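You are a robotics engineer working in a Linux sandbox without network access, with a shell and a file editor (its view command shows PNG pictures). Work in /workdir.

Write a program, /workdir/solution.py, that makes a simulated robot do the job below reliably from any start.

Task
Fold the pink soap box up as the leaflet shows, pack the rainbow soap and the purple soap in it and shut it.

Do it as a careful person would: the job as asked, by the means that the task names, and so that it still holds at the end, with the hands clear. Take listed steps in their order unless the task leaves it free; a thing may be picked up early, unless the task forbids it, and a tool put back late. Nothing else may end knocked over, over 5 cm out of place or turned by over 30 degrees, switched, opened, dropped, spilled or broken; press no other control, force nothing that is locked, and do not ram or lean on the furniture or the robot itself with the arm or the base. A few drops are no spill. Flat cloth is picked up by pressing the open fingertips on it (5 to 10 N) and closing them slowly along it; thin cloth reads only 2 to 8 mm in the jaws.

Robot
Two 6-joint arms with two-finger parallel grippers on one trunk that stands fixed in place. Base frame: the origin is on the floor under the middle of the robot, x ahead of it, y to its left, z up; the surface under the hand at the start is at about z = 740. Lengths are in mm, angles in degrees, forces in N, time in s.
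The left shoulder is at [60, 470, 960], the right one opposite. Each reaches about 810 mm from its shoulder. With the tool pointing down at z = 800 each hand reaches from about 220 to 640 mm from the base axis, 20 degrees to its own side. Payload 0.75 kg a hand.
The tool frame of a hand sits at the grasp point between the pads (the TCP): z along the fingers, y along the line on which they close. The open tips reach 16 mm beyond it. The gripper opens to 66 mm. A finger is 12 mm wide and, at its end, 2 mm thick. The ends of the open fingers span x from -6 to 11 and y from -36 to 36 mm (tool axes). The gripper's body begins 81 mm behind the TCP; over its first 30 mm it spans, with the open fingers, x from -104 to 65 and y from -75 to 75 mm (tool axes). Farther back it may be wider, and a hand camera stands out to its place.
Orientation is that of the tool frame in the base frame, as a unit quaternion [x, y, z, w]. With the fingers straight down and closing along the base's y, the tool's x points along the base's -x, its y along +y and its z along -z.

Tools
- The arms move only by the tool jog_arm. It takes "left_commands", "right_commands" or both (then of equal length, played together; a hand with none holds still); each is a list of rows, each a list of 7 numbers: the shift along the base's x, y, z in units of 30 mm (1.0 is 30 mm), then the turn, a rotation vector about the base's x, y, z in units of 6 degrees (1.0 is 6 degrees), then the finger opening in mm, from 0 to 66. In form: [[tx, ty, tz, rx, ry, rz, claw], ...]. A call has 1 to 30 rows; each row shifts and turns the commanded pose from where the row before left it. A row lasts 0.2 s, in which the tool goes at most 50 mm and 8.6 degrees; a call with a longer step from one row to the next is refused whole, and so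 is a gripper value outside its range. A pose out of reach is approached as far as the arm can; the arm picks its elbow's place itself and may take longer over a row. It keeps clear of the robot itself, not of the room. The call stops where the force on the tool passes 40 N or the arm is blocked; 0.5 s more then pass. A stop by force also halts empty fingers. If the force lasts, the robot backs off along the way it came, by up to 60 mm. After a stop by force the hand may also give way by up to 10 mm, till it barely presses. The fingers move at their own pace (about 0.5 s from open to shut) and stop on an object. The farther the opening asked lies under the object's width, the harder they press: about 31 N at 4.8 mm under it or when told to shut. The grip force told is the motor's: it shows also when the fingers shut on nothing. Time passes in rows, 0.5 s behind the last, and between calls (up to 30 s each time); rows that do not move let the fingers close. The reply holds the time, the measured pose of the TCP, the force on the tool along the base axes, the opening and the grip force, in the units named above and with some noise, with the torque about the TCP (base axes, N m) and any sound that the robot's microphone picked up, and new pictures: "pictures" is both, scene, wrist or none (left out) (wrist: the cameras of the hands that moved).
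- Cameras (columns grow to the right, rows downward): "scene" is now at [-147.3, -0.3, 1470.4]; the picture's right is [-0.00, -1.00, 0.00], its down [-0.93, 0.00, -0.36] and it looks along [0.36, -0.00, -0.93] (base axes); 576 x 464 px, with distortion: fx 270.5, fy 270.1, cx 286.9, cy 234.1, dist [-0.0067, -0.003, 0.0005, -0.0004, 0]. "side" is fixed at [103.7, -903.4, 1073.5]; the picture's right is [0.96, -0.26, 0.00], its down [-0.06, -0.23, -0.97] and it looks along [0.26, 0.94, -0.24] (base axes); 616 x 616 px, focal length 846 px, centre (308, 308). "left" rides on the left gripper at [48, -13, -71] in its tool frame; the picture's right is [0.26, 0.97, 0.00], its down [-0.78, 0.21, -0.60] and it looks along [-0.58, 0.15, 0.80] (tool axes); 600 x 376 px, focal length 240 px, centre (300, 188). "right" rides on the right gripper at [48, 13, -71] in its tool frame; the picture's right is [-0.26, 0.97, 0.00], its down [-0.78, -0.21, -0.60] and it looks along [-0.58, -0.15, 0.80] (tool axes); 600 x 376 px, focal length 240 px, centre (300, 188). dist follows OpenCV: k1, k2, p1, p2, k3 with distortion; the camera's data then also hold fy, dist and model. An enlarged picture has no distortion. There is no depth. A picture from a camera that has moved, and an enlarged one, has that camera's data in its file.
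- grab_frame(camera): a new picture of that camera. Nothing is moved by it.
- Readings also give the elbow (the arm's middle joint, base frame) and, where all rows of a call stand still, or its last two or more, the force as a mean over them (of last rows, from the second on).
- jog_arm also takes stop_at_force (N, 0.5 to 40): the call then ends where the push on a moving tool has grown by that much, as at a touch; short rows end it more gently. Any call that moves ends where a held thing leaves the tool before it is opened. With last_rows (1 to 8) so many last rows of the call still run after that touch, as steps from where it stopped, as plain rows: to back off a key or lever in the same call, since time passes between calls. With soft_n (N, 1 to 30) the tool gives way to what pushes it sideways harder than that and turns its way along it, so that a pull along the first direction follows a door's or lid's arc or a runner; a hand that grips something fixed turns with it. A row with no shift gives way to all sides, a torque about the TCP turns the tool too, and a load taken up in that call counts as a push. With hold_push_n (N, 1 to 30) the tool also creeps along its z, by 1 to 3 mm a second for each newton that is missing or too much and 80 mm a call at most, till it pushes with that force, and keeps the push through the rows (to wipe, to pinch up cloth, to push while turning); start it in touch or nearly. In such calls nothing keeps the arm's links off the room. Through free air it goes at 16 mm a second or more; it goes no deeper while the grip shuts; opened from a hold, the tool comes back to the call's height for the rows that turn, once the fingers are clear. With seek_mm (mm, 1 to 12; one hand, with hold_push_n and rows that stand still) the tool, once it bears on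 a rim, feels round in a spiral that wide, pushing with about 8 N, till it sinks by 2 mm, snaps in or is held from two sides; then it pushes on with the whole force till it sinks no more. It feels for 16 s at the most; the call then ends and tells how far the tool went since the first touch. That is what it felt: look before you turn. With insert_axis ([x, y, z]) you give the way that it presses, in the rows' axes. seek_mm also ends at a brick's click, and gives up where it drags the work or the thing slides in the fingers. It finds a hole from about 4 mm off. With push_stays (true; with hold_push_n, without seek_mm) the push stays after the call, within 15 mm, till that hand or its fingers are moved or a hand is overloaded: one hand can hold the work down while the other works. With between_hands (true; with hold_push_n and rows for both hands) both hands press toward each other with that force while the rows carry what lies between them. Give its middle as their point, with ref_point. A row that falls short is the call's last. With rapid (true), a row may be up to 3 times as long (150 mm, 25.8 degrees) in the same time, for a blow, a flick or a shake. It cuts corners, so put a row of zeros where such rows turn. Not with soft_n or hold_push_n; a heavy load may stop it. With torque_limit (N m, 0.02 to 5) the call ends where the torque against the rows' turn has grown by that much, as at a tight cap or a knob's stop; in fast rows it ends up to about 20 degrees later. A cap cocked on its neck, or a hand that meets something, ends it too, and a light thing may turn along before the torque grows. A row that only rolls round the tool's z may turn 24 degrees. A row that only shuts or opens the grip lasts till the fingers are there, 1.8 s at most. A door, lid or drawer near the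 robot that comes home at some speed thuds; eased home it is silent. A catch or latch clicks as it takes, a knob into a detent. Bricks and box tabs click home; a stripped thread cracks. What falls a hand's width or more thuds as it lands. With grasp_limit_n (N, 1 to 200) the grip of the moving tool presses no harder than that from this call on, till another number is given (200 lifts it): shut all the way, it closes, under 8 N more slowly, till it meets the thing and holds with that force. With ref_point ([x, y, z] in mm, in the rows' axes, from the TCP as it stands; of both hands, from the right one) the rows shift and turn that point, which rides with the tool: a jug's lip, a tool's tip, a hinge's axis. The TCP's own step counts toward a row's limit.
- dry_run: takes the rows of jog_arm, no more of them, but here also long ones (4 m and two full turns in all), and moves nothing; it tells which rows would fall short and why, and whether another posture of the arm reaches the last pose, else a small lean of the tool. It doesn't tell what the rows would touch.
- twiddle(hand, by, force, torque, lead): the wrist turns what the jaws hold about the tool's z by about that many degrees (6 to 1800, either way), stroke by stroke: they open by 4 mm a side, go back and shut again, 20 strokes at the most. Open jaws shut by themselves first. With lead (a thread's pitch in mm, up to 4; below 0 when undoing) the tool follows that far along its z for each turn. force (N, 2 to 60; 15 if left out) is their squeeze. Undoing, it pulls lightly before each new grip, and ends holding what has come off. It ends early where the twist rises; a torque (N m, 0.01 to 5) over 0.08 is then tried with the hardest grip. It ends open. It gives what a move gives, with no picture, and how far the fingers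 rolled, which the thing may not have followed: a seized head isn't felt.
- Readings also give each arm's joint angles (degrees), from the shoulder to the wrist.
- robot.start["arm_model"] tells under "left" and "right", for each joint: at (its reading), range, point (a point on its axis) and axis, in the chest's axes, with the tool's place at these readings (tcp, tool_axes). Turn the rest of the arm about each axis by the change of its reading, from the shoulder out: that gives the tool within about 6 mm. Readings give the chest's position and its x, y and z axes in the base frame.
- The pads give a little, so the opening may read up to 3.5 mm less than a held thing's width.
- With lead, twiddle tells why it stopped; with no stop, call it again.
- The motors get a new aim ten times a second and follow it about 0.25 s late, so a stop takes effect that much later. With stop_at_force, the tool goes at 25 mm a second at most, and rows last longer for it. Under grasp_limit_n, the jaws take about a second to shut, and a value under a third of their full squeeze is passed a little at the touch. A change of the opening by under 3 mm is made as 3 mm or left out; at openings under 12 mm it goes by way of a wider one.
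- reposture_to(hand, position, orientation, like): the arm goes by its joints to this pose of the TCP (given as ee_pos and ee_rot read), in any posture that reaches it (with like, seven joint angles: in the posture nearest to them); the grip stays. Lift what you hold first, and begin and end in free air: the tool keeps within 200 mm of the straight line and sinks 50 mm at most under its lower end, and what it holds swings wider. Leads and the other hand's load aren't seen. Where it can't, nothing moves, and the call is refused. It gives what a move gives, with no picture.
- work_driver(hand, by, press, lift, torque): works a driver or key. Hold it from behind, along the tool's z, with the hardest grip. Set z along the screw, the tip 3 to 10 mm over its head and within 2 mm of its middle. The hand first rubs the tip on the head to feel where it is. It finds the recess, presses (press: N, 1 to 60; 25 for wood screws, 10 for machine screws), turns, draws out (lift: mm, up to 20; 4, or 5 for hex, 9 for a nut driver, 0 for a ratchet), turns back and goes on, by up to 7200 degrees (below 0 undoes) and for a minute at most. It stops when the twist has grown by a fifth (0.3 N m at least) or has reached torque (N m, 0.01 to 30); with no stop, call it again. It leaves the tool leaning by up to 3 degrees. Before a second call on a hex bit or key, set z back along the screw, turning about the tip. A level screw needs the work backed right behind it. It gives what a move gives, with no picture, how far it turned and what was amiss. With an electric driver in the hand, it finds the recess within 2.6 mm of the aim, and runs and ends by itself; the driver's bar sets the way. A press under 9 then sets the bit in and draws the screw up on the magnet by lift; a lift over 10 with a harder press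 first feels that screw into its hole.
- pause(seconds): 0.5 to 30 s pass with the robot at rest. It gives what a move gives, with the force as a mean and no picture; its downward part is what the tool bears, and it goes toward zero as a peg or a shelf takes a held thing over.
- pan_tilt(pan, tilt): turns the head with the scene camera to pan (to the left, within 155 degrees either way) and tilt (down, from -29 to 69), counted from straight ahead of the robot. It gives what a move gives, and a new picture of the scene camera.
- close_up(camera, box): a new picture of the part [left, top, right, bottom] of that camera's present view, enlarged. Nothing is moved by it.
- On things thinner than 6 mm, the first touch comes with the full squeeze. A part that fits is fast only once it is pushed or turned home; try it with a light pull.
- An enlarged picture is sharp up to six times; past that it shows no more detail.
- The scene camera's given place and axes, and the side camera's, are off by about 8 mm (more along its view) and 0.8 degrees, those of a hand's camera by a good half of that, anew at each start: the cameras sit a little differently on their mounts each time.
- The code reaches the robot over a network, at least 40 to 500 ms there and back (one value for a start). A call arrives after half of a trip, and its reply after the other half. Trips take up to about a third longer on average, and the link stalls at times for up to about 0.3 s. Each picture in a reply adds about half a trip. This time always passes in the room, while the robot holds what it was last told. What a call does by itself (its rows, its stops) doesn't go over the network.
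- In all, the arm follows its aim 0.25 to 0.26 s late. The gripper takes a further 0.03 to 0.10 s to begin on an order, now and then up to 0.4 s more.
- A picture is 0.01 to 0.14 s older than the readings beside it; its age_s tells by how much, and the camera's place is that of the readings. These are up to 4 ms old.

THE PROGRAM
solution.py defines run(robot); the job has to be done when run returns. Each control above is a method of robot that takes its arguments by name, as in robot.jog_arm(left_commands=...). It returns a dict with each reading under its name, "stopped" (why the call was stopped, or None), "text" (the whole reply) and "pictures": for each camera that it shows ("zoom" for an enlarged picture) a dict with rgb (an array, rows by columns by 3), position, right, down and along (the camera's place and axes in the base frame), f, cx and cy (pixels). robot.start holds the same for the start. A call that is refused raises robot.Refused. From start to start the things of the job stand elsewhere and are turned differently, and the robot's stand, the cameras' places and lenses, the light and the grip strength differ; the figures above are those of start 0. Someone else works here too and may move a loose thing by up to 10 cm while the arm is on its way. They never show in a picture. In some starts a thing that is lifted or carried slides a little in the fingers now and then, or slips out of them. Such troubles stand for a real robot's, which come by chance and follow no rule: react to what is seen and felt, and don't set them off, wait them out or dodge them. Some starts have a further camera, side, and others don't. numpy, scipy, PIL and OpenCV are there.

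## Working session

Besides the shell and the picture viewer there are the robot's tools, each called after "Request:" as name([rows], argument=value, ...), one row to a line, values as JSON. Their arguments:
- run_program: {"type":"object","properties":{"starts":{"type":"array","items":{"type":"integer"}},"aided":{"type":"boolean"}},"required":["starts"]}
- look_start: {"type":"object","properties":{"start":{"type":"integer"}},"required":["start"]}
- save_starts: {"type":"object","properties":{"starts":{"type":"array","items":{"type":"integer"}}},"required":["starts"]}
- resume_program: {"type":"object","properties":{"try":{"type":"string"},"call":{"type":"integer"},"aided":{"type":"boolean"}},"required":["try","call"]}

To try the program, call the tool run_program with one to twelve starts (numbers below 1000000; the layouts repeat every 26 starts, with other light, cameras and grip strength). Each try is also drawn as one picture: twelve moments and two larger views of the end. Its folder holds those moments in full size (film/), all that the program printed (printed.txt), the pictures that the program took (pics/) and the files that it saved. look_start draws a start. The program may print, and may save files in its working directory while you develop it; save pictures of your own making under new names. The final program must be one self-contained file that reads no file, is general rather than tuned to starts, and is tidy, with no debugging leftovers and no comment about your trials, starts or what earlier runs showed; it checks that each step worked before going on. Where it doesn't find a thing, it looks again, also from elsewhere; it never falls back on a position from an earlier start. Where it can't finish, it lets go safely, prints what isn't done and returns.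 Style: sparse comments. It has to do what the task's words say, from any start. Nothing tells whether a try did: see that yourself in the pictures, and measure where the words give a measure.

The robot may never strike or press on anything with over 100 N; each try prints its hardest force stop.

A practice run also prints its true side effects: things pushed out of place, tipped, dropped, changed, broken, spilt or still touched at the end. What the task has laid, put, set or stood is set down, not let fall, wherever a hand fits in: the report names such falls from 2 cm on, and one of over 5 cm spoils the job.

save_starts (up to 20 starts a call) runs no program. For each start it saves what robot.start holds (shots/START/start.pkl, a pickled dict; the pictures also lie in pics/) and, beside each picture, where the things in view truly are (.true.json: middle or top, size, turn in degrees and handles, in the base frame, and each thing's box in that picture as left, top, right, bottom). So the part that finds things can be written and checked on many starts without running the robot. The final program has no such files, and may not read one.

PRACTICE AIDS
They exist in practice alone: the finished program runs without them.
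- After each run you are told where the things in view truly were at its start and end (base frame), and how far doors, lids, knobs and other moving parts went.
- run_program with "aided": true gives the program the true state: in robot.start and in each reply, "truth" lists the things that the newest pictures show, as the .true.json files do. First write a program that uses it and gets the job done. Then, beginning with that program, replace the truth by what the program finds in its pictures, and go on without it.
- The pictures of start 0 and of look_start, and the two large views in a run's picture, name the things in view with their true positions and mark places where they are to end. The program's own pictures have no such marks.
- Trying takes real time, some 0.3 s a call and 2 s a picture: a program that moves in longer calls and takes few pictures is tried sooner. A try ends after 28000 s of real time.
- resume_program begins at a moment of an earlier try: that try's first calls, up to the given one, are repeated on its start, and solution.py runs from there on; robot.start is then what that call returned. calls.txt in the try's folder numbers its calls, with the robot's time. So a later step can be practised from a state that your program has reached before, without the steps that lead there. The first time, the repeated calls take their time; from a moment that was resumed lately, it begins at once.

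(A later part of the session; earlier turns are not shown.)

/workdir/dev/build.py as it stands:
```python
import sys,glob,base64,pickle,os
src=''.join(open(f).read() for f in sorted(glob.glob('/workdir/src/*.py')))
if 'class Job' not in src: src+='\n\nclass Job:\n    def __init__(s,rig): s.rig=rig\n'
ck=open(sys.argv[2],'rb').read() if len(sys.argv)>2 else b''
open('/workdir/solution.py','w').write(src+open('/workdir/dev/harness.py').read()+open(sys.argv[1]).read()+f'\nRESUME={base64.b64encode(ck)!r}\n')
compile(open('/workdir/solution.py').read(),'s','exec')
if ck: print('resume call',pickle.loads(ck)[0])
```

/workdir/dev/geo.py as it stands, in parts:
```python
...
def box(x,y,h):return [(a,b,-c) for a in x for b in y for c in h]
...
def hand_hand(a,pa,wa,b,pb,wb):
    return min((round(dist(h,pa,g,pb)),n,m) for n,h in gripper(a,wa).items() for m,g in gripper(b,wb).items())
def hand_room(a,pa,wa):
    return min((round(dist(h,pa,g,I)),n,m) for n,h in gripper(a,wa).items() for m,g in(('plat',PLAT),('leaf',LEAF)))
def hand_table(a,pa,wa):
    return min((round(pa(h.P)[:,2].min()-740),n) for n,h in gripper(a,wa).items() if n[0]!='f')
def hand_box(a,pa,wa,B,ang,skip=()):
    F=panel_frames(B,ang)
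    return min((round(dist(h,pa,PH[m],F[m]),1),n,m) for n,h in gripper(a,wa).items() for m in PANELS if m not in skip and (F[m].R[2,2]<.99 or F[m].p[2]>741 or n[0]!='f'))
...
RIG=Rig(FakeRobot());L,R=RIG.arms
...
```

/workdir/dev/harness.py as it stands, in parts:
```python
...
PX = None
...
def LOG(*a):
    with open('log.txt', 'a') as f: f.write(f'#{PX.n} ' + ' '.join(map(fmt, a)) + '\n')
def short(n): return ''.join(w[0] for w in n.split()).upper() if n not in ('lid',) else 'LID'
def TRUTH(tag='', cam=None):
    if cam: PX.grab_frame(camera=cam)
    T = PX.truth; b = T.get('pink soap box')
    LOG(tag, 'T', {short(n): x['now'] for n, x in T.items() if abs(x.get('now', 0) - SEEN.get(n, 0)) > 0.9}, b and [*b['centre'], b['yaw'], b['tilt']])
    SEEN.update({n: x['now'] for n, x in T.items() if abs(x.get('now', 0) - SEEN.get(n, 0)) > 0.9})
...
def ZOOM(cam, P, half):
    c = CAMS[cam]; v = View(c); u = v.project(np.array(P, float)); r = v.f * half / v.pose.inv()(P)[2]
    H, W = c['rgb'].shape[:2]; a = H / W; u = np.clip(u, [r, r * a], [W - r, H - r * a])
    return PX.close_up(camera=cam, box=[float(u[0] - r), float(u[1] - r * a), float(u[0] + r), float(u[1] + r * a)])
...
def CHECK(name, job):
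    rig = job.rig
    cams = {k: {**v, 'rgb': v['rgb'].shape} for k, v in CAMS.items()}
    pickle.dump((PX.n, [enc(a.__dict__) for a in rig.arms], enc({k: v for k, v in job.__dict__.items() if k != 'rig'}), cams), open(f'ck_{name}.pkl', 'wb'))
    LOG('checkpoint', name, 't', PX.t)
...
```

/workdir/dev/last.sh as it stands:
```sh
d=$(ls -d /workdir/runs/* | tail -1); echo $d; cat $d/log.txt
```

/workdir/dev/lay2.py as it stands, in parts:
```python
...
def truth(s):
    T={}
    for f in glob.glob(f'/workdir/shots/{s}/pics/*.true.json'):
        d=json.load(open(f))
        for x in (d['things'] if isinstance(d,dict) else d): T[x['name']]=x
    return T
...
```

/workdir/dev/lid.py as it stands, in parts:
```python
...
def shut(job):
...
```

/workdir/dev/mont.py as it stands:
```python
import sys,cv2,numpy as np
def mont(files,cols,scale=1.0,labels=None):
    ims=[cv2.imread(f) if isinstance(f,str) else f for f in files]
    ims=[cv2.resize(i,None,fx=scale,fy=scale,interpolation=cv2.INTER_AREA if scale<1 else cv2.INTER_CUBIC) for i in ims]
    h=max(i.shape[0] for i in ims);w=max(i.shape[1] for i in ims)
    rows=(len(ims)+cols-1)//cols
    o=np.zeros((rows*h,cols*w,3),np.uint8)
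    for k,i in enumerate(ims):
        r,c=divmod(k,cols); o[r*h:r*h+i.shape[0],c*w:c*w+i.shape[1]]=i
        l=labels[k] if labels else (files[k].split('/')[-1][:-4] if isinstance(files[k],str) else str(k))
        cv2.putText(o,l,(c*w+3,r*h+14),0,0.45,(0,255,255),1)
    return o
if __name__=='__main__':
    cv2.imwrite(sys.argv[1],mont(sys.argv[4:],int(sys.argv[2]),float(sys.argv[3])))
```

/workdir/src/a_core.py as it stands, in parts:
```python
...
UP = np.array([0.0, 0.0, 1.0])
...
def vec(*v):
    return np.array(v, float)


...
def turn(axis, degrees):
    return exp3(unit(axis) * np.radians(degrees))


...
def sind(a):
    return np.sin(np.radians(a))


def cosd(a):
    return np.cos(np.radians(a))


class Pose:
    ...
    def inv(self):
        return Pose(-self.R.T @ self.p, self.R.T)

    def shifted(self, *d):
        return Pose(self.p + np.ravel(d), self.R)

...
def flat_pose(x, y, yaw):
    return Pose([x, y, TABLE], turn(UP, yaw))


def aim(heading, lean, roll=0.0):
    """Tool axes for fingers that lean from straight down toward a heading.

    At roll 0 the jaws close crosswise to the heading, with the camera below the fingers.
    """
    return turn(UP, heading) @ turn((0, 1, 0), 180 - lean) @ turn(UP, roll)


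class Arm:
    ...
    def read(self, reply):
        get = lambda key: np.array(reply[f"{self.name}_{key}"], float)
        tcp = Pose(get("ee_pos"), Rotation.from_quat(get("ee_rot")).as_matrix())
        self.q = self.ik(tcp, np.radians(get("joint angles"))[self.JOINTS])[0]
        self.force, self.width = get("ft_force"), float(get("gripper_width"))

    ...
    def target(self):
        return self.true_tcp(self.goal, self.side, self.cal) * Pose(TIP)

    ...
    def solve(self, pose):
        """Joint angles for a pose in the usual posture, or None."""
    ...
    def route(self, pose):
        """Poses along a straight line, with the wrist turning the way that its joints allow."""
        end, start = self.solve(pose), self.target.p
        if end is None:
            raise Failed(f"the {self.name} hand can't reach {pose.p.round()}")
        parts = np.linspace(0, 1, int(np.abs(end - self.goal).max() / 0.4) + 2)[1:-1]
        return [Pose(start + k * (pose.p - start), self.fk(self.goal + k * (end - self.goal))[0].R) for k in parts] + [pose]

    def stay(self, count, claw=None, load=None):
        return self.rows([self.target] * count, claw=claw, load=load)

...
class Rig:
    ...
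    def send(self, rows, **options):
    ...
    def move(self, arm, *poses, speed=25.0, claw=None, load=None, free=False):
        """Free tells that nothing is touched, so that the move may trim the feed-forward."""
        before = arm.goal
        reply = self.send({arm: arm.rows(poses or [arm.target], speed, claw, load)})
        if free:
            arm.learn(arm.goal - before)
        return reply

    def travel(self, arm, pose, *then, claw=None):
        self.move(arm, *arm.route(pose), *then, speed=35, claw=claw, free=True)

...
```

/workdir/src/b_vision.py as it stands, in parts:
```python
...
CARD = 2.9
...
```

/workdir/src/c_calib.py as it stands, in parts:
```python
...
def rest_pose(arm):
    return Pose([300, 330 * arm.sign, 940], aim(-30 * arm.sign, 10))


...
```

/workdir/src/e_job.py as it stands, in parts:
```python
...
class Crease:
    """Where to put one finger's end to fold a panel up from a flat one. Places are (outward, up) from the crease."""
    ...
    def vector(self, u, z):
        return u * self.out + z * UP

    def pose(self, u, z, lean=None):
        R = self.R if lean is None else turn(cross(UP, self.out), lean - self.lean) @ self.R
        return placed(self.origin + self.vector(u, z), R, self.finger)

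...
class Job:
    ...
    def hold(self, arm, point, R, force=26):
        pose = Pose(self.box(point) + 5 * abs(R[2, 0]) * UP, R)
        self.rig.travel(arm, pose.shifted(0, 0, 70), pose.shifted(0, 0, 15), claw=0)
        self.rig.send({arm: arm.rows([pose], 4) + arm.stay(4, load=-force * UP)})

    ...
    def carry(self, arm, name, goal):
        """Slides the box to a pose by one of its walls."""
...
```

Request:
resume_program(try="055_start9", call=62, aided=true)

```text
start 9: the program ran to its end; ended at 267 s after 84 calls; force stops 0; side effects: soap box back is still touched; soap box flap is still touched; picture: runs/056_start9/film.png
truly, at the start (base frame, mm): pink soap box middle [322.0, 53.0, 741.0], turned -87.0 degrees; rainbow soap middle [406.0, -261.0, 758.0], turned -165.0 degrees; pink soap box inside top [323.0, 53.0, 743.0], turned -87.0 degrees; purple soap middle [424.0, -355.0, 758.0], turned -172.0 degrees; soap board middle [415.0, -308.0, 743.0], turned -169.0 degrees; pink soap box right front ear middle [256.0, -54.0, 741.0], turned to 0.0 degrees (shut 90.0, open 0.0); pink soap box front wall middle [252.0, 50.0, 741.0], turned to -0.0 degrees (shut 90.0, open 0.0); pink soap box right side middle [326.0, -52.0, 741.0], turned to 0.0 degrees (shut 90.0, open 0.0); pink soap box wall top middle [231.0, 49.0, 741.0], turned to -0.0 degrees (shut 90.0, open 0.0); pink soap box inner wall middle [210.0, 48.0, 741.0], turned to -0.0 degrees (shut 90.0, open 0.0); pink soap box right back ear middle [395.0, -48.0, 741.0], turned to 0.0 degrees (shut 90.0, open 0.0); pink soap box back wall middle [391.0, 56.0, 741.0], turned to -0.0 degrees (shut 90.0, open 0.0); pink soap box left front ear middle [247.0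, 154.0, 741.0], turned to 0.0 degrees (shut 90.0, open 0.0); pink soap box left side middle [317.0, 158.0, 741.0], turned to 0.0 degrees (shut 90.0, open 0.0); pink soap box right lid wing middle [462.0, -36.0, 741.0], turned to 0.0 degrees (shut 90.0, open 0.0); pink soap box lid middle [456.0, 59.0, 741.0], turned to -0.0 degrees (shut 90.0, open 0.0)
truly, at the end (base frame, mm): pink soap box middle [338.0, 53.0, 741.0], turned -26.0 degrees; rainbow soap middle [406.0, -261.0, 758.0], turned -165.0 degrees; pink soap box inside top [339.0, 54.0, 743.0], turned -26.0 degrees; purple soap middle [424.0, -355.0, 758.0], turned -172.0 degrees; pink soap box lid flap middle [404.0, 191.0, 826.0], turned to 0.2 degrees (shut 90.0, open 0.0); pink soap box back wall middle [368.0, 116.0, 741.0], turned to 0.2 degrees (shut 90.0, open 0.0); pink soap box lid middle [388.0, 157.0, 778.0], turned to 52.4 degrees (shut 90.0, open 0.0); pink soap box left back ear middle [274.0, 160.0, 742.0], turned to 0.3 degrees (shut 90.0, open 0.0); pink soap box left lid wing middle [303.0, 200.0, 780.0], turned to 0.0 degrees (shut 90.0, open 0.0); pink soap box right lid wing middle [474.0, 118.0, 780.0], turned to 0.0 degrees (shut 90.0, open 0.0); pink soap box left side middle [244.0, 98.0, 742.0], turned to 0.5 degrees (shut 90.0, open 0.0); pink soap box right back ear middle [462.0, 70.0, 742.0], turned to 0.4 degrees (shut 90.0, open 0.0); pink soap box front wall middle [308.0, -10.0, 742.0], turned to 0.1 degrees (shut 90.0, open 0.0); pink soap box right side middle [432.0, 8.0, 742.0], turned to 0.2 degrees (shut 90.0, open 0.0); pink soap box wall top middle [299.0, -29.0, 742.0], turned to 0.0 degrees (shut 90.0, open 0.0); pink soap box left front ear middle [214.0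, 34.0, 742.0], turned to 0.2 degrees (shut 90.0, open 0.0)
truly, parts that move: pink soap box right front ear turns from 90 (shut) to 0 (open) degrees: 0 at the start, 0 to 0.1 on the way, 0 at the end; pink soap box front wall turns from 90 (shut) to 0 (open) degrees: -0 at the start, -0 to 0.2 on the way, 0.1 at the end; pink soap box right side turns from 90 (shut) to 0 (open) degrees: 0 at the start, 0 to 0.2 on the way, 0.2 at the end; pink soap box wall top turns from 90 (shut) to 0 (open) degrees: -0 at the start, -0 to -0 on the way, 0 at the end; pink soap box inner wall turns from 90 (shut) to 0 (open) degrees: -0 at the start, -0 to -0 on the way, 0 at the end; pink soap box right back ear turns from 90 (shut) to 0 (open) degrees: 0 at the start, 0 to 0.4 on the way, 0.4 at the end; pink soap box back wall turns from 90 (shut) to 0 (open) degrees: -0 at the start, -0 to 11.3 on the way, 0.2 at the end; pink soap box left front ear turns from 90 (shut) to 0 (open) degrees: 0 at the start, 0 to 0.2 on the way, 0.2 at the end
```

```bash
cd /workdir && sh dev/last.sh | cut -c1-170 | tail -60
```

```text
/workdir/runs/056_start9
#63  T {} [415.0 74.0 742.0 -67.0 0]
#69 caged T {} [415.0 74.0 742.0 -67.0 0]
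#70 [[ 0.6  3.6 -1.4] [-4.6 -0.4 -1.7]] [[ 7.6 -1.6  0.5] [-5.1 -2.8  7.5]]
#71 slid T {} [342.0 59.0 741.0 -24.0 0]
#74  T {} [341.0 59.0 742.0 -23.0 0]
#75 checkpoint B t 121.1
#79  T {} [341.0 58.0 741.0 -23.0 0]
#90 held T {LF:3.1 LID:38.9} [340.0 57.0 741.0 -24.0 0]
#92 pried T {LF:1.1 LID:9.5} [340.0 56.0 742.0 -24.0 0]
#95 sweep 90 [-0.5 66.7] [ 1.5 63.5] [-2.6  2.5 -2.1]
#96 up T {LID:90.0} [338.0 55.0 741.0 -25.0 0]
#98 sweep 44 [79.7 42. ] [77.2 42.2] [-6.  -1.7  1.5]
#99 rest T {LID:47.0} [338.0 55.0 742.0 -25.0 0]
#103 checkpoint stage1 t 169.8
#104 sweep 90 [-4.5 60.8] [ 1.5 58.7] [-4.5  2.3  2.8]
#105 over T {LID:88.3 BW:6.6} [339.0 56.0 741.0 -25.0 0]
#106 sweep 120 [-28.   44.6] [-23.7  45.5] [-6.8  3.   4. ]
#107 over T {LID:119.4 BW:4.7} [339.0 56.0 741.0 -25.0 0]
#108 sweep 152 [-45.1  23.2] [-43.5  26.2] [-5.7  1.3  5.3]
#109 over T {LID:152.6 BW:2.5} [339.0 56.0 741.0 -25.0 0]
#110 sweep 171 [-50.3  15. ] [-49.2  10.7] [-15.8   6.   20.5]
#111 over T {LID:160.4 LF:-2.4 BW:11.3 LLW:-6.7 RLW:-6.7} [339.0 55.0 741.0 -25.0 0]
#113 held T {} [339.0 54.0 741.0 -26.0 0]
#115 sweep 90 [ 2.9 58.9] [ 1.5 58.7] [ 5.8 -0.6 -3.5]
#116 rest T {LID:95.5 LF:-0.4 BW:1.1 LLW:-1.4 RLW:-1.4} [339.0 54.0 741.0 -26.0 0]
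#116 checkpoint stood t 188.2
#120 flat T {LID:-0.0 LLW:0.0 RLW:0.0 BW:-0.0} [339.0 54.0 741.0 -26.0 0]
#123 rest T {LID:18.5} [339.0 54.0 741.0 -26.0 0]
#123 checkpoint flattened t 206.3
#129 sweep 92 [-3.8 66.5] [-0.7 63.5] [-4.8  1.8  0.3]
#130 up T {LID:93.4} [339.0 55.0 741.0 -26.0 0]
#132 held T {} [339.0 55.0 741.0 -26.0 0]
#133 sweep 55 [61.  48.7] [58.1 50.4] [-2.1 -0.5  1.1]
#134 rest 1 T {LID:52.6} [339.0 54.0 741.0 -26.0 0]
#135 sweep 92 [-3.5 67. ] [-0.7 63.5] [-4.6  1.3 -0.2]
#136 up T {LID:92.1} [339.0 54.0 741.0 -26.0 0]
#138 held T {} [338.0 54.0 741.0 -26.0 0]
#139 sweep 55 [60.6 49.2] [58.1 50.4] [-2.7 -1.   2.1]
#140 rest 5 T {LID:52.4} [338.0 54.0 741.0 -26.0 0]
#141 sweep 92 [-4.2 66.7] [-0.7 63.5] [-3.3  1.7 -0.2]
#142 up T {LID:92.2} [338.0 53.0 741.0 -26.0 0]
#144 held T {} [338.0 53.0 741.0 -26.0 0]
#145 sweep 55 [60.  50.1] [58.1 50.4] [ 0.1 -0.2  1.2]
#146 rest 20 T {LID:52.4} [338.0 53.0 741.0 -26.0 0]
```

```bash
cd /workdir && ls runs/052_start9/pics | tail -6; cat runs/052_start9/printed.txt | head; grep -h "LF\|^#41[0-9]" runs/051_start9/log.txt runs/052_start9/log.txt | cut -c1-140; tail -30 runs/052_start9/solution.py | cut -c1-200 | grep -v RESUME
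```

```text
529_side.json
529_side.png
531_side.json
531_side.png
532_zoom.json
532_zoom.png
#412 3 43.0 72.8
#413 checkpoint unflapped t 705.7
#416 in T {LF:76.3 WT:79.8 IW:98.9 FW:89.2 LID:4.6 RS:87.9 RBE:85.6 RLW:99.6 LLW:95.4 BW:3.2 LBE:85.7 LS:87.9} [345.0 57.0 741.0 -24.0 0]
#417 [14 10 12 40] [1.8 1.  4.4] [ 7.5  4.1 -3.3] []
#418 [30 14 15 40] [-0.5 -2.6  4.2] [ 6.5  1.6 -1. ] []
#419 [50 16 22 40] [-0.8 -1.6  1. ] [-0.4  2.6 -3.7] []
#422  T {LID:44.2 LF:79.4 RBE:86.7 BW:66.5 LBE:86.7} [345.0 57.0 741.0 -24.0 0]
#435  T {LID:74.5 LF:70.8} [341.0 46.0 741.0 -24.0 0]
#437  T {LID:83.0 LF:40.9} [342.0 42.0 741.0 -24.0 0]
#440  T {LID:85.0 LF:25.6} [343.0 41.0 741.0 -24.0 0]
#442  T {LID:86.2 LF:13.7} [343.0 41.0 741.0 -24.0 0]
#445 rest T {LID:78.4 LF:37.7 BW:89.7} [342.0 42.0 741.0 -24.0 0]
#447 rest T {LF:38.8 LID:62.8 BW:67.2 LBE:87.0 RBE:87.0} [342.0 42.0 741.0 -24.0 0]
#420 in T {LF:80.7 WT:79.8 IW:98.9 FW:89.2 LID:5.5 RS:87.9 RBE:85.6 LLW:95.4 LFE:89.4 RLW:99.6 BW:3.2 LS:87.9} [345.0 57.0 741.0 -24.0 0]
#434  T {LF:99.5 LID:65.3 LBE:92.5 RBE:92.5} [349.0 60.0 741.0 -24.0 0]
#436  T {LF:105.2 LID:71.7} [349.0 60.0 741.0 -23.0 0]
#438  T {LF:108.6 LID:77.7} [349.0 60.0 741.0 -23.0 0]
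#440  T {LF:111.6 LID:81.8} [349.0 60.0 741.0 -23.0 0]
#443 R off T {LID:83.6 LF:94.5 LBE:91.5} [348.0 60.0 741.0 -23.0 0]
#445  T {LID:88.4 LF:92.0 BW:89.6 LBE:90.6} [348.0 60.0 741.0 -23.0 0]
        rig.send({L:rows})
        if verbose:LOG(s1,L.pose.p-p.p,L.force,heard());TRUTH('','side')
    return p
def raise_lid(job):
    rig=job.rig;L,R=rig.arms;c=Crease(job.box,'back wall',0,40,0,0)
    rig.travel(L,c.pose(150,70),c.pose(142,12),claw=40);rig.move(L,c.pose(140,5),c.pose(131,5),speed=3,load=c.vector(-1,0));TRUTH('in','side')
    push(job,[(4,5,10,40),(14,10,12,40),(30,14,15,40),(50,16,22,40),(70,16,28,38),(88,18,30,34),(90,28,30,32)],False);TRUTH('up','side')
    rig.send({R:R.stay(3,load=np.zeros(3))+R.rows([R.target.shifted(0,0,8),horn(job,back=30)],8)})
    rig.send({R:R.stay(1,claw=28)+R.rows([horn(job)],5)+R.stay(2,claw=15)});LOG('horn',R.width,R.force,R.pose.p-R.target.p);TRUTH('','side')
    CHECK('horn',job)
def shut(job):
    rig=job.rig;L,R=rig.arms
    p=push(job,[(90,28,30,32),(90,55,30,30),(90,66,30,29),(90,72,30,29),(90,77,30,29),(90,82,30,29)]);ZOOM('side',job.box((0,0,30)),110)
    rig.send({R:R.stay(1,claw=20)+R.rows([horn(job,back=12),horn(job,back=12).shifted(job.box.R@vec(0,-80,15))],6)});LOG(heard());TRUTH('R off','side')
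    p=push(job,[(90,82,30,29),(90,87,30,22),(90,92,30,20)])
    CHECK('down',job);ZOOM('side',job.box((0,0,30)),110)
    for F in(8,14):
        rig.move(L,p,p,p,load=-F*UP);LOG(F,L.pose.p-p.p,L.force,heard());TRUTH('','side')
    PX.pause(seconds=6)
    for z in(8,90):
        rig.move(L,p.shifted(0,0,z),load=np.zeros(3),speed=6);LOG(z,L.force,heard());TRUTH('rest','side')
    ZOOM('side',job.box((0,30,50)),150)
ROLL=90

def experiment(job):
    rig=job.rig;L,R=rig.arms;rig.move(L,L.target.shifted(20,50,0))
    job.let_go(R);job.hold(R,(25,-14,CARD+24),aim(job.box.yaw+90,32,ROLL),20)
    raise_lid(job);shut(job)
```

```bash
cd /workdir && cat > dev/shut.py <<'E'
def truthbox(job,cam):
    TRUTH('',cam);b=PX.truth['pink soap box'];job.box=flat_pose(b['centre'][0]+2.5,b['centre'][1]-(2 if cam=='left' else 4),b['yaw'])
def heard():return [l for l in PX.last['text'].split('\n') if 'heard' in l]
def lidpose(job,b,l,d,lean):
    c=Crease(job.box,'back wall',0,lean,180,0);a=b+l
    e,n=vec(cosd(a),sind(a)),vec(sind(a),-cosd(a))
    E=vec(0,1.45)+36.1*vec(cosd(b),sind(b))+94*e+1.45*n
    x=vec(cosd(lean),-sind(lean));f=vec(sind(lean-22),cosd(lean-22))
    p=E-d*f+5*x if f@n<0 else E-d*e+5*x*np.sign(x@n)
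    return c.pose(*p),c.vector(*-n)
def lpush(job,S,F=3,H=0,verbose=True):
    rig=job.rig;L,R=rig.arms;back=job.box.R[:,1]
    for s0,s1 in zip(S,S[1:]):
        rows=[]
        for t in(.33,.66,1):
            p,n=lidpose(job,*(np.array(s0)+t*np.subtract(s1,s0)));rows+=L.rows([p],6,load=F*n-back*(3 if s1[0]<35 else H))
        rig.send({L:rows})
        if verbose:state(job,s1)
    return p
def state(job,tag):
    L,R=job.rig.arms;B=job.box
    LOG(tag,'L',B.R.T@(L.pose.p-L.target.p),B.R.T@L.force,'R',B.inv()(R.pose.p),B.R.T@R.force,heard());TRUTH('','side')
RROLL=90
def rpose(job,y,z,lean):return Pose(job.box((0,y-2,z)),aim(job.box.yaw+90,lean,RROLL))
def raise3(job):
    rig=job.rig;L,R=rig.arms;c=Crease(job.box,'back wall',0,36,180,0)
    rig.travel(L,c.pose(165,70),c.pose(158,14),claw=40);rig.move(L,c.pose(145,5),c.pose(131,5),speed=4,load=c.vector(-1,0));TRUTH('in','side')
    lpush(job,[(4,5,10,36),(14,10,12,38),(30,14,15,38),(50,16,22,40),(70,16,28,40),(88,18,32,40),(88,28,34,40)],verbose=False);TRUTH('up','side')
    rig.send({R:R.stay(3,load=np.zeros(3))+R.rows([R.target.shifted(0,0,8),Pose(job.box((15,-60,55)),R.target.R)],8)})
    rig.move(R,rpose(job,-70,50,28),rpose(job,-66,25,28),speed=10,free=True);rig.move(R,rpose(job,-53,25,28),speed=4);state(job,'stop')
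    lpush(job,[(88,28,34,40),(88,45,36,42),(86,60,38,45),(84,73,40,45)],F=6)
    CHECK('stop',job)
def tuck(job):
    rig=job.rig;L,R=rig.arms;back=job.box.R[:,1]
    ZOOM('side',job.box((0,0,40)),110)
    rig.move(R,rpose(job,-60,28,26),rpose(job,-60,44,22),speed=5);state(job,'raised')
    for y,z,F,D in((-52,44,2,0),(-47,41,7,3),(-42,39,10,4),(-37,38,12,4)):
        rows=R.rows([rpose(job,y,z,22)],3,load=F*back-D*UP)
        rig.send({R:rows,L:L.stay(len(rows),load=-(2+.5*F)*back-(6+.3*F)*UP)});state(job,y)
    ZOOM('side',job.box((0,0,40)),110);CHECK('pushed',job)
    lpush(job,[(84,73,40,45),(84,78,40,45),(85,82,40,45),(86,85,40,45)],F=14,H=3)
    ZOOM('side',job.box((0,0,40)),110)
    rig.send({R:R.rows([rpose(job,-46,44,24),rpose(job,-60,50,26),rpose(job,-62,25,28),rpose(job,-53,25,28)],5,load=np.zeros(3)),L:L.stay(3,load=-12*UP)});state(job,'R off')
    p=lpush(job,[(86,85,40,45),(89,93,40,45)],F=16)
    CHECK('down',job);PX.pause(seconds=5)
    rig.move(R,rpose(job,-90,40,28),rpose(job,-120,100,28))
    for z in(10,90):
        rig.move(L,p.shifted(0,0,z),load=np.zeros(3),speed=6);state(job,z)
    PX.pause(seconds=20);TRUTH('later','side');LOG({short(n):x['now'] for n,x in PX.truth.items() if 'now' in x})
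    ZOOM('side',job.box((0,30,50)),150)
E
cat dev/shut.py > dev/x23.py; cat >> dev/x23.py <<'E'
def experiment(job):
    raise3(job);tuck(job)
E
cat > /tmp/chk.py <<'E'
exec(open('/workdir/dev/geo.py').read())
exec(open('/workdir/dev/shut.py').read())
job=Job(RIG);job.box=flat_pose(358,53,-24)
base={'left side':90,'right side':90,'front wall':90,'wall top':90,'inner wall':90,'lid flap':63,'left lid wing':92,'right lid wing':92,'left front ear':90,'right front ear':90,'left back ear':90,'right back ear':90}
Rh=Pose(job.box((25,-12,CARD+24)),aim(job.box.yaw+90,33,180))
for s,Rp in [((4,5,10,36),Rh),((30,14,15,38),Rh),((88,28,34,40),Rh),((86,60,38,45),rpose(job,-53,25,28)),((84,73,40,45),rpose(job,-37,38,22)),((86,85,40,45),rpose(job,-37,38,22)),((89,93,40,45),rpose(job,-53,25,28))]:
    p,n=lidpose(job,*s);A={**base,'back wall':s[0],'lid':s[1]}
    q=L.solve(p);r=R.solve(Rp)
    print(s,None if q is None else np.degrees(q).round(),None if r is None else np.degrees(r).round(),hand_box('left',p,40,job.box,A),hand_table('left',p,40),hand_room('left',p,40),hand_hand('left',p,40,'right',Rp,0),hand_room('right',Rp,0))
E
python3 /tmp/chk.py; python3 dev/build.py dev/x23.py runs/054_start9/ck_ready.pkl
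```

```text
(4, 5, 10, 36) [17. 42. 96. 45. 56. 53.] [ 56.  42.  88.  19.  18. 154.] (np.float64(-1.8), 'f-1', 'lid flap') (22, 'brk') (23, 'brk', 'leaf') (143, 'cam', 'f-1') (71, 'rail', 'plat')
(30, 14, 15, 38) [21. 34. 97. 45. 60. 59.] [ 56.  42.  88.  19.  18. 154.] (np.float64(0.5), 'f-1', 'lid flap') (78, 'brk') (56, 'brk', 'leaf') (117, 'f-1', 'cam') (71, 'rail', 'plat')
(88, 28, 34, 40) [35. 33. 95. 50. 55. 70.] [ 56.  42.  88.  19.  18. 154.] (np.float64(0.0), 'f-1', 'lid') (95, 'brk') (91, 'brk', 'leaf') (32, 'f-1', 'cam') (71, 'rail', 'plat')
(86, 60, 38, 45) [37. 37. 94. 58. 54. 64.] [58. 37. 96. 12. 19. 72.] (np.float64(0.0), 'f-1', 'lid') (66, 'brk') (80, 'brk', 'leaf') (36, 'f-1', 'rail') (67, 'rail', 'plat')
(84, 73, 40, 45) [37. 39. 94. 59. 53. 63.] [59. 40. 85.  5. 33. 79.] (np.float64(-0.0), 'f-1', 'lid') (56, 'brk') (74, 'brk', 'leaf') (19, 'cam', 'rail') (78, 'rail', 'plat')
(86, 85, 40, 45) [38. 40. 94. 60. 52. 62.] [59. 40. 85.  5. 33. 79.] (np.float64(0.0), 'f-1', 'lid') (44, 'brk') (68, 'brk', 'leaf') (11, 'cam', 'rail') (78, 'rail', 'plat')
(89, 93, 40, 45) [38. 42. 93. 61. 51. 61.] [58. 37. 96. 12. 19. 72.] (np.float64(0.0), 'f-1', 'lid') (34, 'brk') (62, 'brk', 'leaf') (29, 'cam', 'rail') (67, 'rail', 'plat')
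resume call 379
```

Request:
resume_program(try="054_start9", call=379, aided=true)

```text
start 9: the program ran to its end; ended at 735 s after 43 calls; force stops 1, the hardest at 40 N; side effects: soap box front is still touched; soap box lid is still touched; soap box flap is still touched; picture: runs/057_start9/film.png
truly, at the start (base frame, mm): pink soap box middle [322.0, 53.0, 741.0], turned -87.0 degrees; rainbow soap middle [406.0, -261.0, 758.0], turned -165.0 degrees; pink soap box inside top [323.0, 53.0, 743.0], turned -87.0 degrees; purple soap middle [424.0, -355.0, 758.0], turned -172.0 degrees; soap board middle [415.0, -308.0, 743.0], turned -169.0 degrees; pink soap box right front ear middle [256.0, -54.0, 741.0], turned to 0.0 degrees (shut 90.0, open 0.0); pink soap box front wall middle [252.0, 50.0, 741.0], turned to -0.0 degrees (shut 90.0, open 0.0); pink soap box right side middle [326.0, -52.0, 741.0], turned to 0.0 degrees (shut 90.0, open 0.0); pink soap box wall top middle [231.0, 49.0, 741.0], turned to -0.0 degrees (shut 90.0, open 0.0); pink soap box inner wall middle [210.0, 48.0, 741.0], turned to -0.0 degrees (shut 90.0, open 0.0); pink soap box right back ear middle [395.0, -48.0, 741.0], turned to 0.0 degrees (shut 90.0, open 0.0); pink soap box back wall middle [391.0, 56.0, 741.0], turned to -0.0 degrees (shut 90.0, open 0.0); pink soap box left front ear middle [247.0, 154.0, 741.0], turned to 0.0 degrees (shut 90.0, open 0.0); pink soap box left side middle [317.0, 158.0, 741.0], turned to 0.0 degrees (shut 90.0, open 0.0); pink soap box right lid wing middle [462.0, -36.0, 741.0], turned to 0.0 degrees (shut 90.0, open 0.0); pink soap box lid middle [456.0, 59.0, 741.0], turned to -0.0 degrees (shut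 90.0, open 0.0)
truly, at the end (base frame, mm): pink soap box middle [362.0, 52.0, 741.0], turned -24.0 degrees; rainbow soap middle [321.0, 71.0, 755.0], turned 156.0 degrees; pink soap box wall top middle [342.0, 8.0, 778.0], turned to 79.9 degrees (shut 90.0, open 0.0); pink soap box lid middle [365.0, 59.0, 795.0], turned to 66.5 degrees (shut 90.0, open 0.0); pink soap box front wall middle [341.0, 5.0, 760.0], turned to 89.7 degrees (shut 90.0, open 0.0); pink soap box inner wall middle [344.0, 11.0, 761.0], turned to 98.8 degrees (shut 90.0, open 0.0); pink soap box lid flap middle [344.0, 11.0, 803.0], turned to 68.9 degrees (shut 90.0, open 0.0); pink soap box back wall middle [383.0, 99.0, 760.0], turned to 91.0 degrees (shut 90.0, open 0.0); pink soap box left lid wing middle [289.0, 85.0, 785.0], turned to 99.7 degrees (shut 90.0, open 0.0); pink soap box left back ear middle [319.0, 121.0, 760.0], turned to 96.3 degrees (shut 90.0, open 0.0); pink soap box left side middle [282.0, 87.0, 760.0], turned to 88.0 degrees (shut 90.0, open 0.0); soap board middle [415.0, -308.0, 743.0], turned -169.0 degrees; soap box leaflet middle [716.0, -66.0, 873.0], turned -94.0 degrees
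truly, parts that move: pink soap box right front ear turns from 90 (shut) to 0 (open) degrees: 0 at the start, 0 to 0 on the way, 0 at the end; pink soap box front wall turns from 90 (shut) to 0 (open) degrees: -0 at the start, -0 to 90.3 on the way, 89.7 at the end; pink soap box right side turns from 90 (shut) to 0 (open) degrees: 0 at the start, 0 to 88 on the way, 88 at the end; pink soap box wall top turns from 90 (shut) to 0 (open) degrees: -0 at the start, -0 to 79.9 on the way, 79.9 at the end; pink soap box inner wall turns from 90 (shut) to 0 (open) degrees: -0 at the start, -0 to 99 on the way, 98.8 at the end; pink soap box right back ear turns from 90 (shut) to 0 (open) degrees: 0 at the start, 0 to 96.3 on the way, 96.3 at the end; pink soap box back wall turns from 90 (shut) to 0 (open) degrees: -0 at the start, -0 to 91 on the way, 91 at the end; pink soap box left front ear turns from 90 (shut) to 0 (open) degrees: 0 at the start, 0 to 90.9 on the way, 89.4 at the end
EXC
```

```bash
cd /workdir && sh dev/last.sh | cut -c1-190 | tail -60; ls $(ls -d runs/* | tail -1)/pics | grep zoom.png
```

```text
/workdir/runs/057_start9
#383 in T {LF:62.9 WT:79.8 IW:98.9 FW:89.2 LID:6.0 RS:87.9 RBE:85.6 RLW:95.7 LLW:93.6 BW:4.5 LS:87.9 LBE:85.7} [355.0 55.0 741.0 -24.0 0]
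#390 up T {LID:28.5 BW:89.4 RBE:89.4 LBE:89.4} [355.0 55.0 741.0 -23.0 0]
#393 stop L [ 1.7 -4.5  0.5] [-2.8  2.   2. ] R [  0.8 -56.4  23.7] [-0.5 -9.6  1.1] []
#394  T {BW:90.7} [357.0 56.0 742.0 -23.0 0]
#395 [88 45 36 42] L [-0.2 -4.5 -0.5] [-5.3  2.6  4.3] R [  0.6 -55.9  23.8] [-1.  -8.   1.8] []
#396  T {LID:45.5} [357.0 56.0 741.0 -23.0 0]
#397 [86 60 38 45] L [-2.2 -0.8 -3.9] [0.9 0.5 4.5] R [  0.1 -55.6  23.6] [-0.4 -6.9  1.2] []
#398  T {LID:58.0} [356.0 57.0 741.0 -23.0 0]
#399 [84 73 40 45] L [-1.5 -0.9 -1.1] [-8.3  4.8  9.7] R [  0.3 -55.7  22.4] [-0.2 -7.9 -0.2] []
#400  T {LID:65.9} [357.0 57.0 741.0 -24.0 0]
#400 checkpoint stop t 717.6
#402 raised L [-0.5 -1.7 -1.2] [-6.5  2.8  7.2] R [  1.1 -60.7  45.8] [ 0.  -0.8 -4.2] []
#403  T {LFE:89.4} [358.0 56.0 741.0 -24.0 0]
#404 -52 L [-0.  -1.9 -1.2] [-2.7  4.1  9.8] R [  0.6 -54.6  41.5] [ -0.4 -11.7   0.6] []
#405  T {LF:76.7} [358.0 55.0 741.0 -24.0 0]
#406 -47 L [ 0.2 -2.1 -1. ] [-1.   7.6 10.4] R [  0.8 -48.   39.1] [ -1.5 -17.1   2.5] []
#407  T {LF:91.8 FW:90.3 LFE:90.9} [359.0 55.0 741.0 -24.0 0]
#408 -42 L [ 0.2 -2.4 -1.2] [-3.4  7.9 10.6] R [  1.3 -38.9  38.2] [  1.1 -13.8   2.4] []
#409  T {LF:111.4 FW:89.2 LFE:89.4} [359.0 55.0 741.0 -24.0 0]
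#410 -37 L [ 1.1 -0.5 -1.8] [-4.2 13.8 14. ] R [  1.9 -37.   37.8] [ -0.2 -27.8   5.7] []
#411  T {LID:68.6 BW:88.5} [359.0 55.0 741.0 -24.0 0]
#412 checkpoint pushed t 725.0
#413 [84 78 40 45] L [1.2 1.8 2.5] [-5.  15.1 19.8] R [  2.  -36.5  37.5] [  0.3 -24.8   4.4] []
#414  T {LID:69.5 LLW:95.1} [359.0 55.0 741.0 -24.0 0]
#415 [85 82 40 45] L [1.9 4.  6.7] [-11.7  17.9  27.6] R [  2.3 -36.4  37.2] [  1.4 -24.2   4.6] []
#416  T {BW:87.6} [359.0 55.0 741.0 -24.0 0]
#417 [86 85 40 45] L [ 2.5  5.6 10.1] [-13.7  19.9  30.6] R [  2.8 -36.3  37. ] [  0.3 -25.6   5.1] []
#418  T {LLW:96.4} [360.0 55.0 741.0 -24.0 0]
#420 R off L [ 4.6  1.8 10.3] [-9.7  7.3 25.1] R [  0.8 -57.1  23.5] [  0.3 -12.8   3.3] []
#421  T {LID:66.9 LF:68.7 BW:90.9 LLW:98.8 LBE:91.9 RBE:91.9} [362.0 52.0 741.0 -24.0 0]
#422 STOP stopped in row 3 (left hand): the force on the tool passed its limit at 40 N (the readings are from after the 
#422 Traceback (most recent call last):
  File "solution.py", line 838, in run
    experiment(job)
    ~~~~~~~~~~^^^^^
  File "solution.py", line 899, in experiment
    raise3(job);tuck(job)
                ~~~~^^^^^
  File "solution.py", line 891, in tuck
    p=lpush(job,[(86,85,40,45),(89,93,40,45)],F=16)
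  File "solution.py", line 864, in lpush
    rig.send({L:rows})
    ~~~~~~~~^^^^^^^^^^
  File "solution.py", line 311, in send
    raise (Slipped if "left the tool" in reply["stopped"] else Failed)(reply["stopped"])
<run_path>.Failed: stopped in row 3 (left hand): the force on the tool passed its limit at 40 N (the readings are from after the stop); the commanded pose is now the measured one

453_zoom.png
464_zoom.png
472_zoom.png
```

```bash
cd /workdir && python3 dev/mont.py dev/m.png 3 0.7 runs/057_start9/pics/453_zoom.png runs/057_start9/pics/464_zoom.png runs/057_start9/pics/472_zoom.png
```

```text
(no output)
```

View /workdir/dev/m.png

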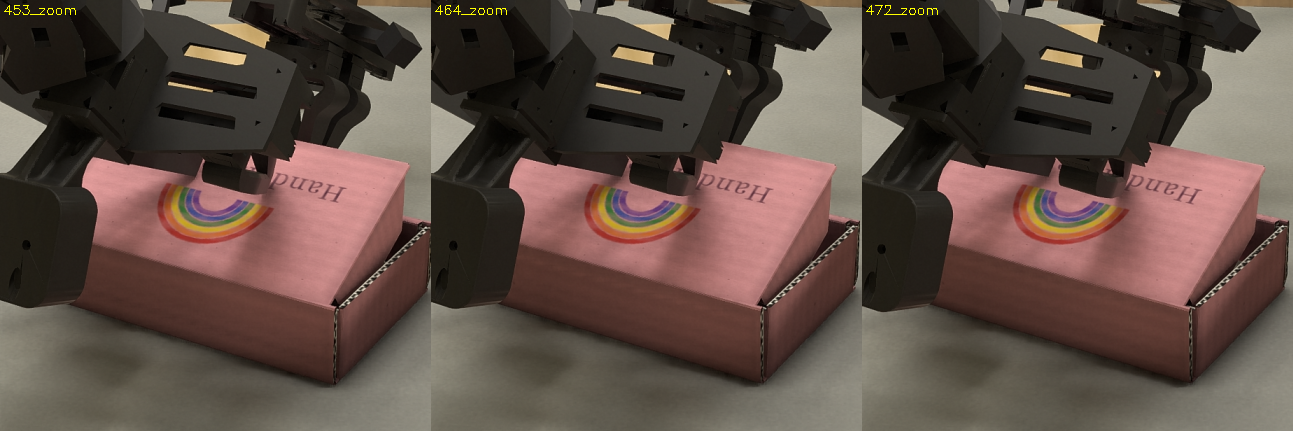

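```bash
cd /workdir && cat dev/shut.py > dev/x23.py; cat >> dev/x23.py <<'E'
def where(job,tag,cam='right'):
    TRUTH(tag,cam);b=PX.truth['pink soap box'];B=flat_pose(*b['centre'][:2],b['yaw'])
    LOG([(n,B.inv()(x['centre']),x['yaw']-b['yaw']) for n,x in PX.truth.items() if n in('rainbow soap','purple soap')])
def soaps(job):
    rig=job.rig;L,R=rig.arms
    rig.travel(L,rest_pose(L));TRUTH('','side');T=dict(PX.truth)
    for name,x in(('rainbow soap',-35),('purple soap',35)):
        t=T[name];soap=Pose((t['centre'][0]+2.6,t['centre'][1]-5,770),turn(UP,t['yaw']+180))
        grip=Pose((0,0,-12),aim(0,18))
        a=soap*grip
        rig.travel(R,a.shifted(0,0,70),a.shifted(0,0,25),claw=66)
        rig.send({R:R.rows([a],5)+R.stay(4,claw=0)},grasp_limit_n=200)
        rig.move(R,a.shifted(0,0,60),speed=15);TRUTH('lifted','right');LOG(R.pose.inv()(PX.truth[name]['centre']))
        b=job.box*Pose((x,0,CARD+24))*grip
        rig.move(R,*R.route(b.shifted(0,0,60)),speed=25);where(job,'above');LOG(R.pose.inv()(PX.truth[name]['centre']),R.pose.p-R.target.p)
        rig.move(R,b.shifted(0,0,10),b.shifted(0,0,0),speed=6);where(job,'down');LOG(R.pose.p-R.target.p,R.force)
        rig.send({R:R.stay(2,claw=57)+R.rows([b.shifted(0,0,60)],10)});where(job,'off')
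def experiment(job):
    rig=job.rig;L,R=rig.arms
    soaps(job);rig.travel(R,rest_pose(R));truthbox(job,'right');job.carry(L,'left side',flat_pose(345,55,-25));truthbox(job,'left');where(job,'carried','left');rig.move(L,L.target.shifted(60,130,20))
    job.hold(R,(25,-12,CARD+24),aim(job.box.yaw+90,33,180),20);CHECK('ready',job);where(job,'held')
E
python3 dev/build.py dev/x23.py runs/054_start9/ck_wings.pkl
```

```text
resume call 356
```

Request:
resume_program(try="054_start9", call=356, aided=true)

```text
start 9: the program ran to its end; ended at 681 s after 34 calls; force stops 0; side effects: gb purple is still touched; picture: runs/058_start9/film.png
truly, at the start (base frame, mm): pink soap box middle [322.0, 53.0, 741.0], turned -87.0 degrees; rainbow soap middle [406.0, -261.0, 758.0], turned -165.0 degrees; pink soap box inside top [323.0, 53.0, 743.0], turned -87.0 degrees; purple soap middle [424.0, -355.0, 758.0], turned -172.0 degrees; soap board middle [415.0, -308.0, 743.0], turned -169.0 degrees; pink soap box right front ear middle [256.0, -54.0, 741.0], turned to 0.0 degrees (shut 90.0, open 0.0); pink soap box front wall middle [252.0, 50.0, 741.0], turned to -0.0 degrees (shut 90.0, open 0.0); pink soap box right side middle [326.0, -52.0, 741.0], turned to 0.0 degrees (shut 90.0, open 0.0); pink soap box wall top middle [231.0, 49.0, 741.0], turned to -0.0 degrees (shut 90.0, open 0.0); pink soap box inner wall middle [210.0, 48.0, 741.0], turned to -0.0 degrees (shut 90.0, open 0.0); pink soap box right back ear middle [395.0, -48.0, 741.0], turned to 0.0 degrees (shut 90.0, open 0.0); pink soap box back wall middle [391.0, 56.0, 741.0], turned to -0.0 degrees (shut 90.0, open 0.0); pink soap box left front ear middle [247.0, 154.0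, 741.0], turned to 0.0 degrees (shut 90.0, open 0.0); pink soap box left side middle [317.0, 158.0, 741.0], turned to 0.0 degrees (shut 90.0, open 0.0); pink soap box right lid wing middle [462.0, -36.0, 741.0], turned to 0.0 degrees (shut 90.0, open 0.0); pink soap box lid middle [456.0, 59.0, 741.0], turned to -0.0 degrees (shut 90.0, open 0.0)
truly, at the end (base frame, mm): pink soap box middle [357.0, 55.0, 741.0], turned -24.0 degrees; rainbow soap middle [315.0, 76.0, 755.0], turned 156.0 degrees; pink soap box inside top [357.0, 57.0, 743.0], turned -24.0 degrees; purple soap middle [374.0, 49.0, 755.0], turned 156.0 degrees; pink soap box wall top middle [337.0, 11.0, 778.0], turned to 79.8 degrees (shut 90.0, open 0.0); pink soap box inner wall middle [339.0, 14.0, 761.0], turned to 98.9 degrees (shut 90.0, open 0.0); pink soap box front wall middle [336.0, 8.0, 760.0], turned to 89.2 degrees (shut 90.0, open 0.0); pink soap box right front ear middle [397.0, -15.0, 760.0], turned to 89.4 degrees (shut 90.0, open 0.0); pink soap box right side middle [437.0, 20.0, 760.0], turned to 87.9 degrees (shut 90.0, open 0.0); pink soap box right back ear middle [438.0, 74.0, 760.0], turned to 85.6 degrees (shut 90.0, open 0.0); pink soap box left front ear middle [278.0, 37.0, 760.0], turned to 89.4 degrees (shut 90.0, open 0.0); pink soap box left lid wing middle [336.0, 210.0, 765.0], turned to 93.6 degrees (shut 90.0, open 0.0); pink soap box back wall middle [385.0, 119.0, 743.0], turned to 4.6 degrees (shut 90.0, open 0.0); pink soap box left side middle [277.0, 90.0, 760.0], turned to 87.8 degrees (shut 90.0, open 0.0); pink soap box left back ear middle [316.0, 128.0, 760.0], turned to 85.7 degrees (shut 90.0, open 0.0); pink soap box lid flap middle [430.0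, 223.0, 774.0], turned to 62.9 degrees (shut 90.0, open 0.0)
truly, parts that move: pink soap box right front ear turns from 90 (shut) to 0 (open) degrees: 0 at the start, 0 to 89.4 on the way, 89.4 at the end; pink soap box front wall turns from 90 (shut) to 0 (open) degrees: -0 at the start, -0 to 89.2 on the way, 89.2 at the end; pink soap box right side turns from 90 (shut) to 0 (open) degrees: 0 at the start, 0 to 87.9 on the way, 87.9 at the end; pink soap box wall top turns from 90 (shut) to 0 (open) degrees: -0 at the start, -0 to 79.8 on the way, 79.8 at the end; pink soap box inner wall turns from 90 (shut) to 0 (open) degrees: -0 at the start, -0 to 99 on the way, 98.9 at the end; pink soap box right back ear turns from 90 (shut) to 0 (open) degrees: 0 at the start, 0 to 85.8 on the way, 85.6 at the end; pink soap box back wall turns from 90 (shut) to 0 (open) degrees: -0 at the start, -0 to 5.4 on the way, 4.6 at the end; pink soap box left front ear turns from 90 (shut) to 0 (open) degrees: 0 at the start, 0 to 89.4 on the way, 89.4 at the end
```

```bash
cd /workdir && sh dev/last.sh | cut -c1-190 | tail -60
```

```text
/workdir/runs/058_start9
#358  T {LF:62.9 LLW:93.6 LID:5.6 RLW:95.7 BW:4.6 LBE:85.7 RBE:85.6 LS:87.9 WT:79.8 RS:87.9 FW:89.2} [322.0 38.0 741.0 0.0 0]
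#362 lifted T {RFE:89.4 IW:98.9 LFE:89.4} [322.0 38.0 741.0 0.0 0]
#362 [ 1.   6.8 -1.9]
#364 above T {} [322.0 38.0 741.0 0.0 0]
#364 [[rainbow soap [-40.   2.  74.] 180.0] [purple soap [ 102. -393.   18.] -172.0]]
#364 [ 9.   4.3 -0.6] [ 1.3 -0.3  1.2]
#366 down T {} [322.0 39.0 741.0 0.0 0]
#366 [[rainbow soap [-41.   1.  15.] 180.0] [purple soap [ 102. -394.   18.] -172.0]]
#366 [-0.3  0.7  2.8] [-0.1  1.8  7.8]
#368 off T {} [322.0 39.0 741.0 0.0 0]
#368 [[rainbow soap [-41.   1.  15.] -180.0] [purple soap [ 102. -394.   18.] -172.0]]
#372 lifted T {} [322.0 39.0 741.0 0.0 0]
#372 [ 0.7  6.9 -2.2]
#374 above T {} [322.0 39.0 741.0 0.0 0]
#374 [[rainbow soap [-41.   1.  15.] -180.0] [purple soap [27.  1. 72.] -180.0]]
#374 [9.8 5.8 0.2] [-1.4 -1.8  0.3]
#376 down T {} [322.0 39.0 741.0 0.0 0]
#376 [[rainbow soap [-41.   1.  15.] -180.0] [purple soap [27.  2. 15.] -180.0]]
#376 [-1.3 -0.1  3.4] [-4.5 -9.6  7.1]
#378 off T {} [322.0 39.0 741.0 0.0 0]
#378 [[rainbow soap [-41.   1.  15.] -180.0] [purple soap [27.  2. 15.] -180.0]]
#380  T {} [322.0 39.0 741.0 0.0 0]
#385  T {} [357.0 55.0 741.0 -24.0 0]
#386 carried T {} [357.0 55.0 741.0 -24.0 0]
#386 [[rainbow soap [-47.4   0.8  15. ] 180.0] [purple soap [17.5  0.1 15. ] 180.0]]
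#389 checkpoint ready t 681.3
#390 held T {} [357.0 55.0 741.0 -24.0 0]
#390 [[rainbow soap [-46.9   2.1  15. ] 180.0] [purple soap [18.   1.4 15. ] 180.0]]
```

```bash
cd /workdir && python3 - <<'E'
s=open('dev/x23.py').read()
s=s.replace("b=job.box*Pose((x,0,CARD+24))*grip","b=job.box*Pose((x,3,CARD+24),turn(UP,90))*grip")
s=s.replace("soap=Pose((t['centre'][0]+2.6,t['centre'][1]-5,770)","soap=Pose((t['centre'][0]+0.5,t['centre'][1]-2,770)")
i=s.index('def experiment')
s=s[:i]+'''def experiment(job):
    rig=job.rig;L,R=rig.arms
    job.carry(L,'left side',flat_pose(345,55,-25));truthbox(job,'left');rig.move(L,L.target.shifted(60,130,20));truthbox(job,'right')
    soaps(job);truthbox(job,'left')
    pose=Pose(job.box((0,-8,CARD+24+2.5)),aim(job.box.yaw+90,32,180))
    rig.travel(R,pose.shifted(0,0,60),pose.shifted(0,0,15),claw=60);rig.send({R:R.rows([pose],4)+R.stay(4,load=-18*UP)})
    CHECK('ready',job);where(job,'held')
    raise3(job);tuck(job)
'''
s=s.replace("rig.move(R,rpose(job,-70,50,28),rpose(job,-66,25,28),speed=10,free=True)","rig.move(R,rpose(job,-70,50,28),rpose(job,-66,25,28),speed=10,free=True,claw=0)").replace("job.box((15,-60,55))","job.box((0,-60,55))")
s=s.replace("(-42,39,10,4),(-37,38,12,4))","(-42,39,10,4),(-39,38,10,4))")
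open('dev/x23.py','w').write(s)
E
python3 dev/build.py dev/x23.py runs/054_start9/ck_wings.pkl
```

```text
resume call 356
```

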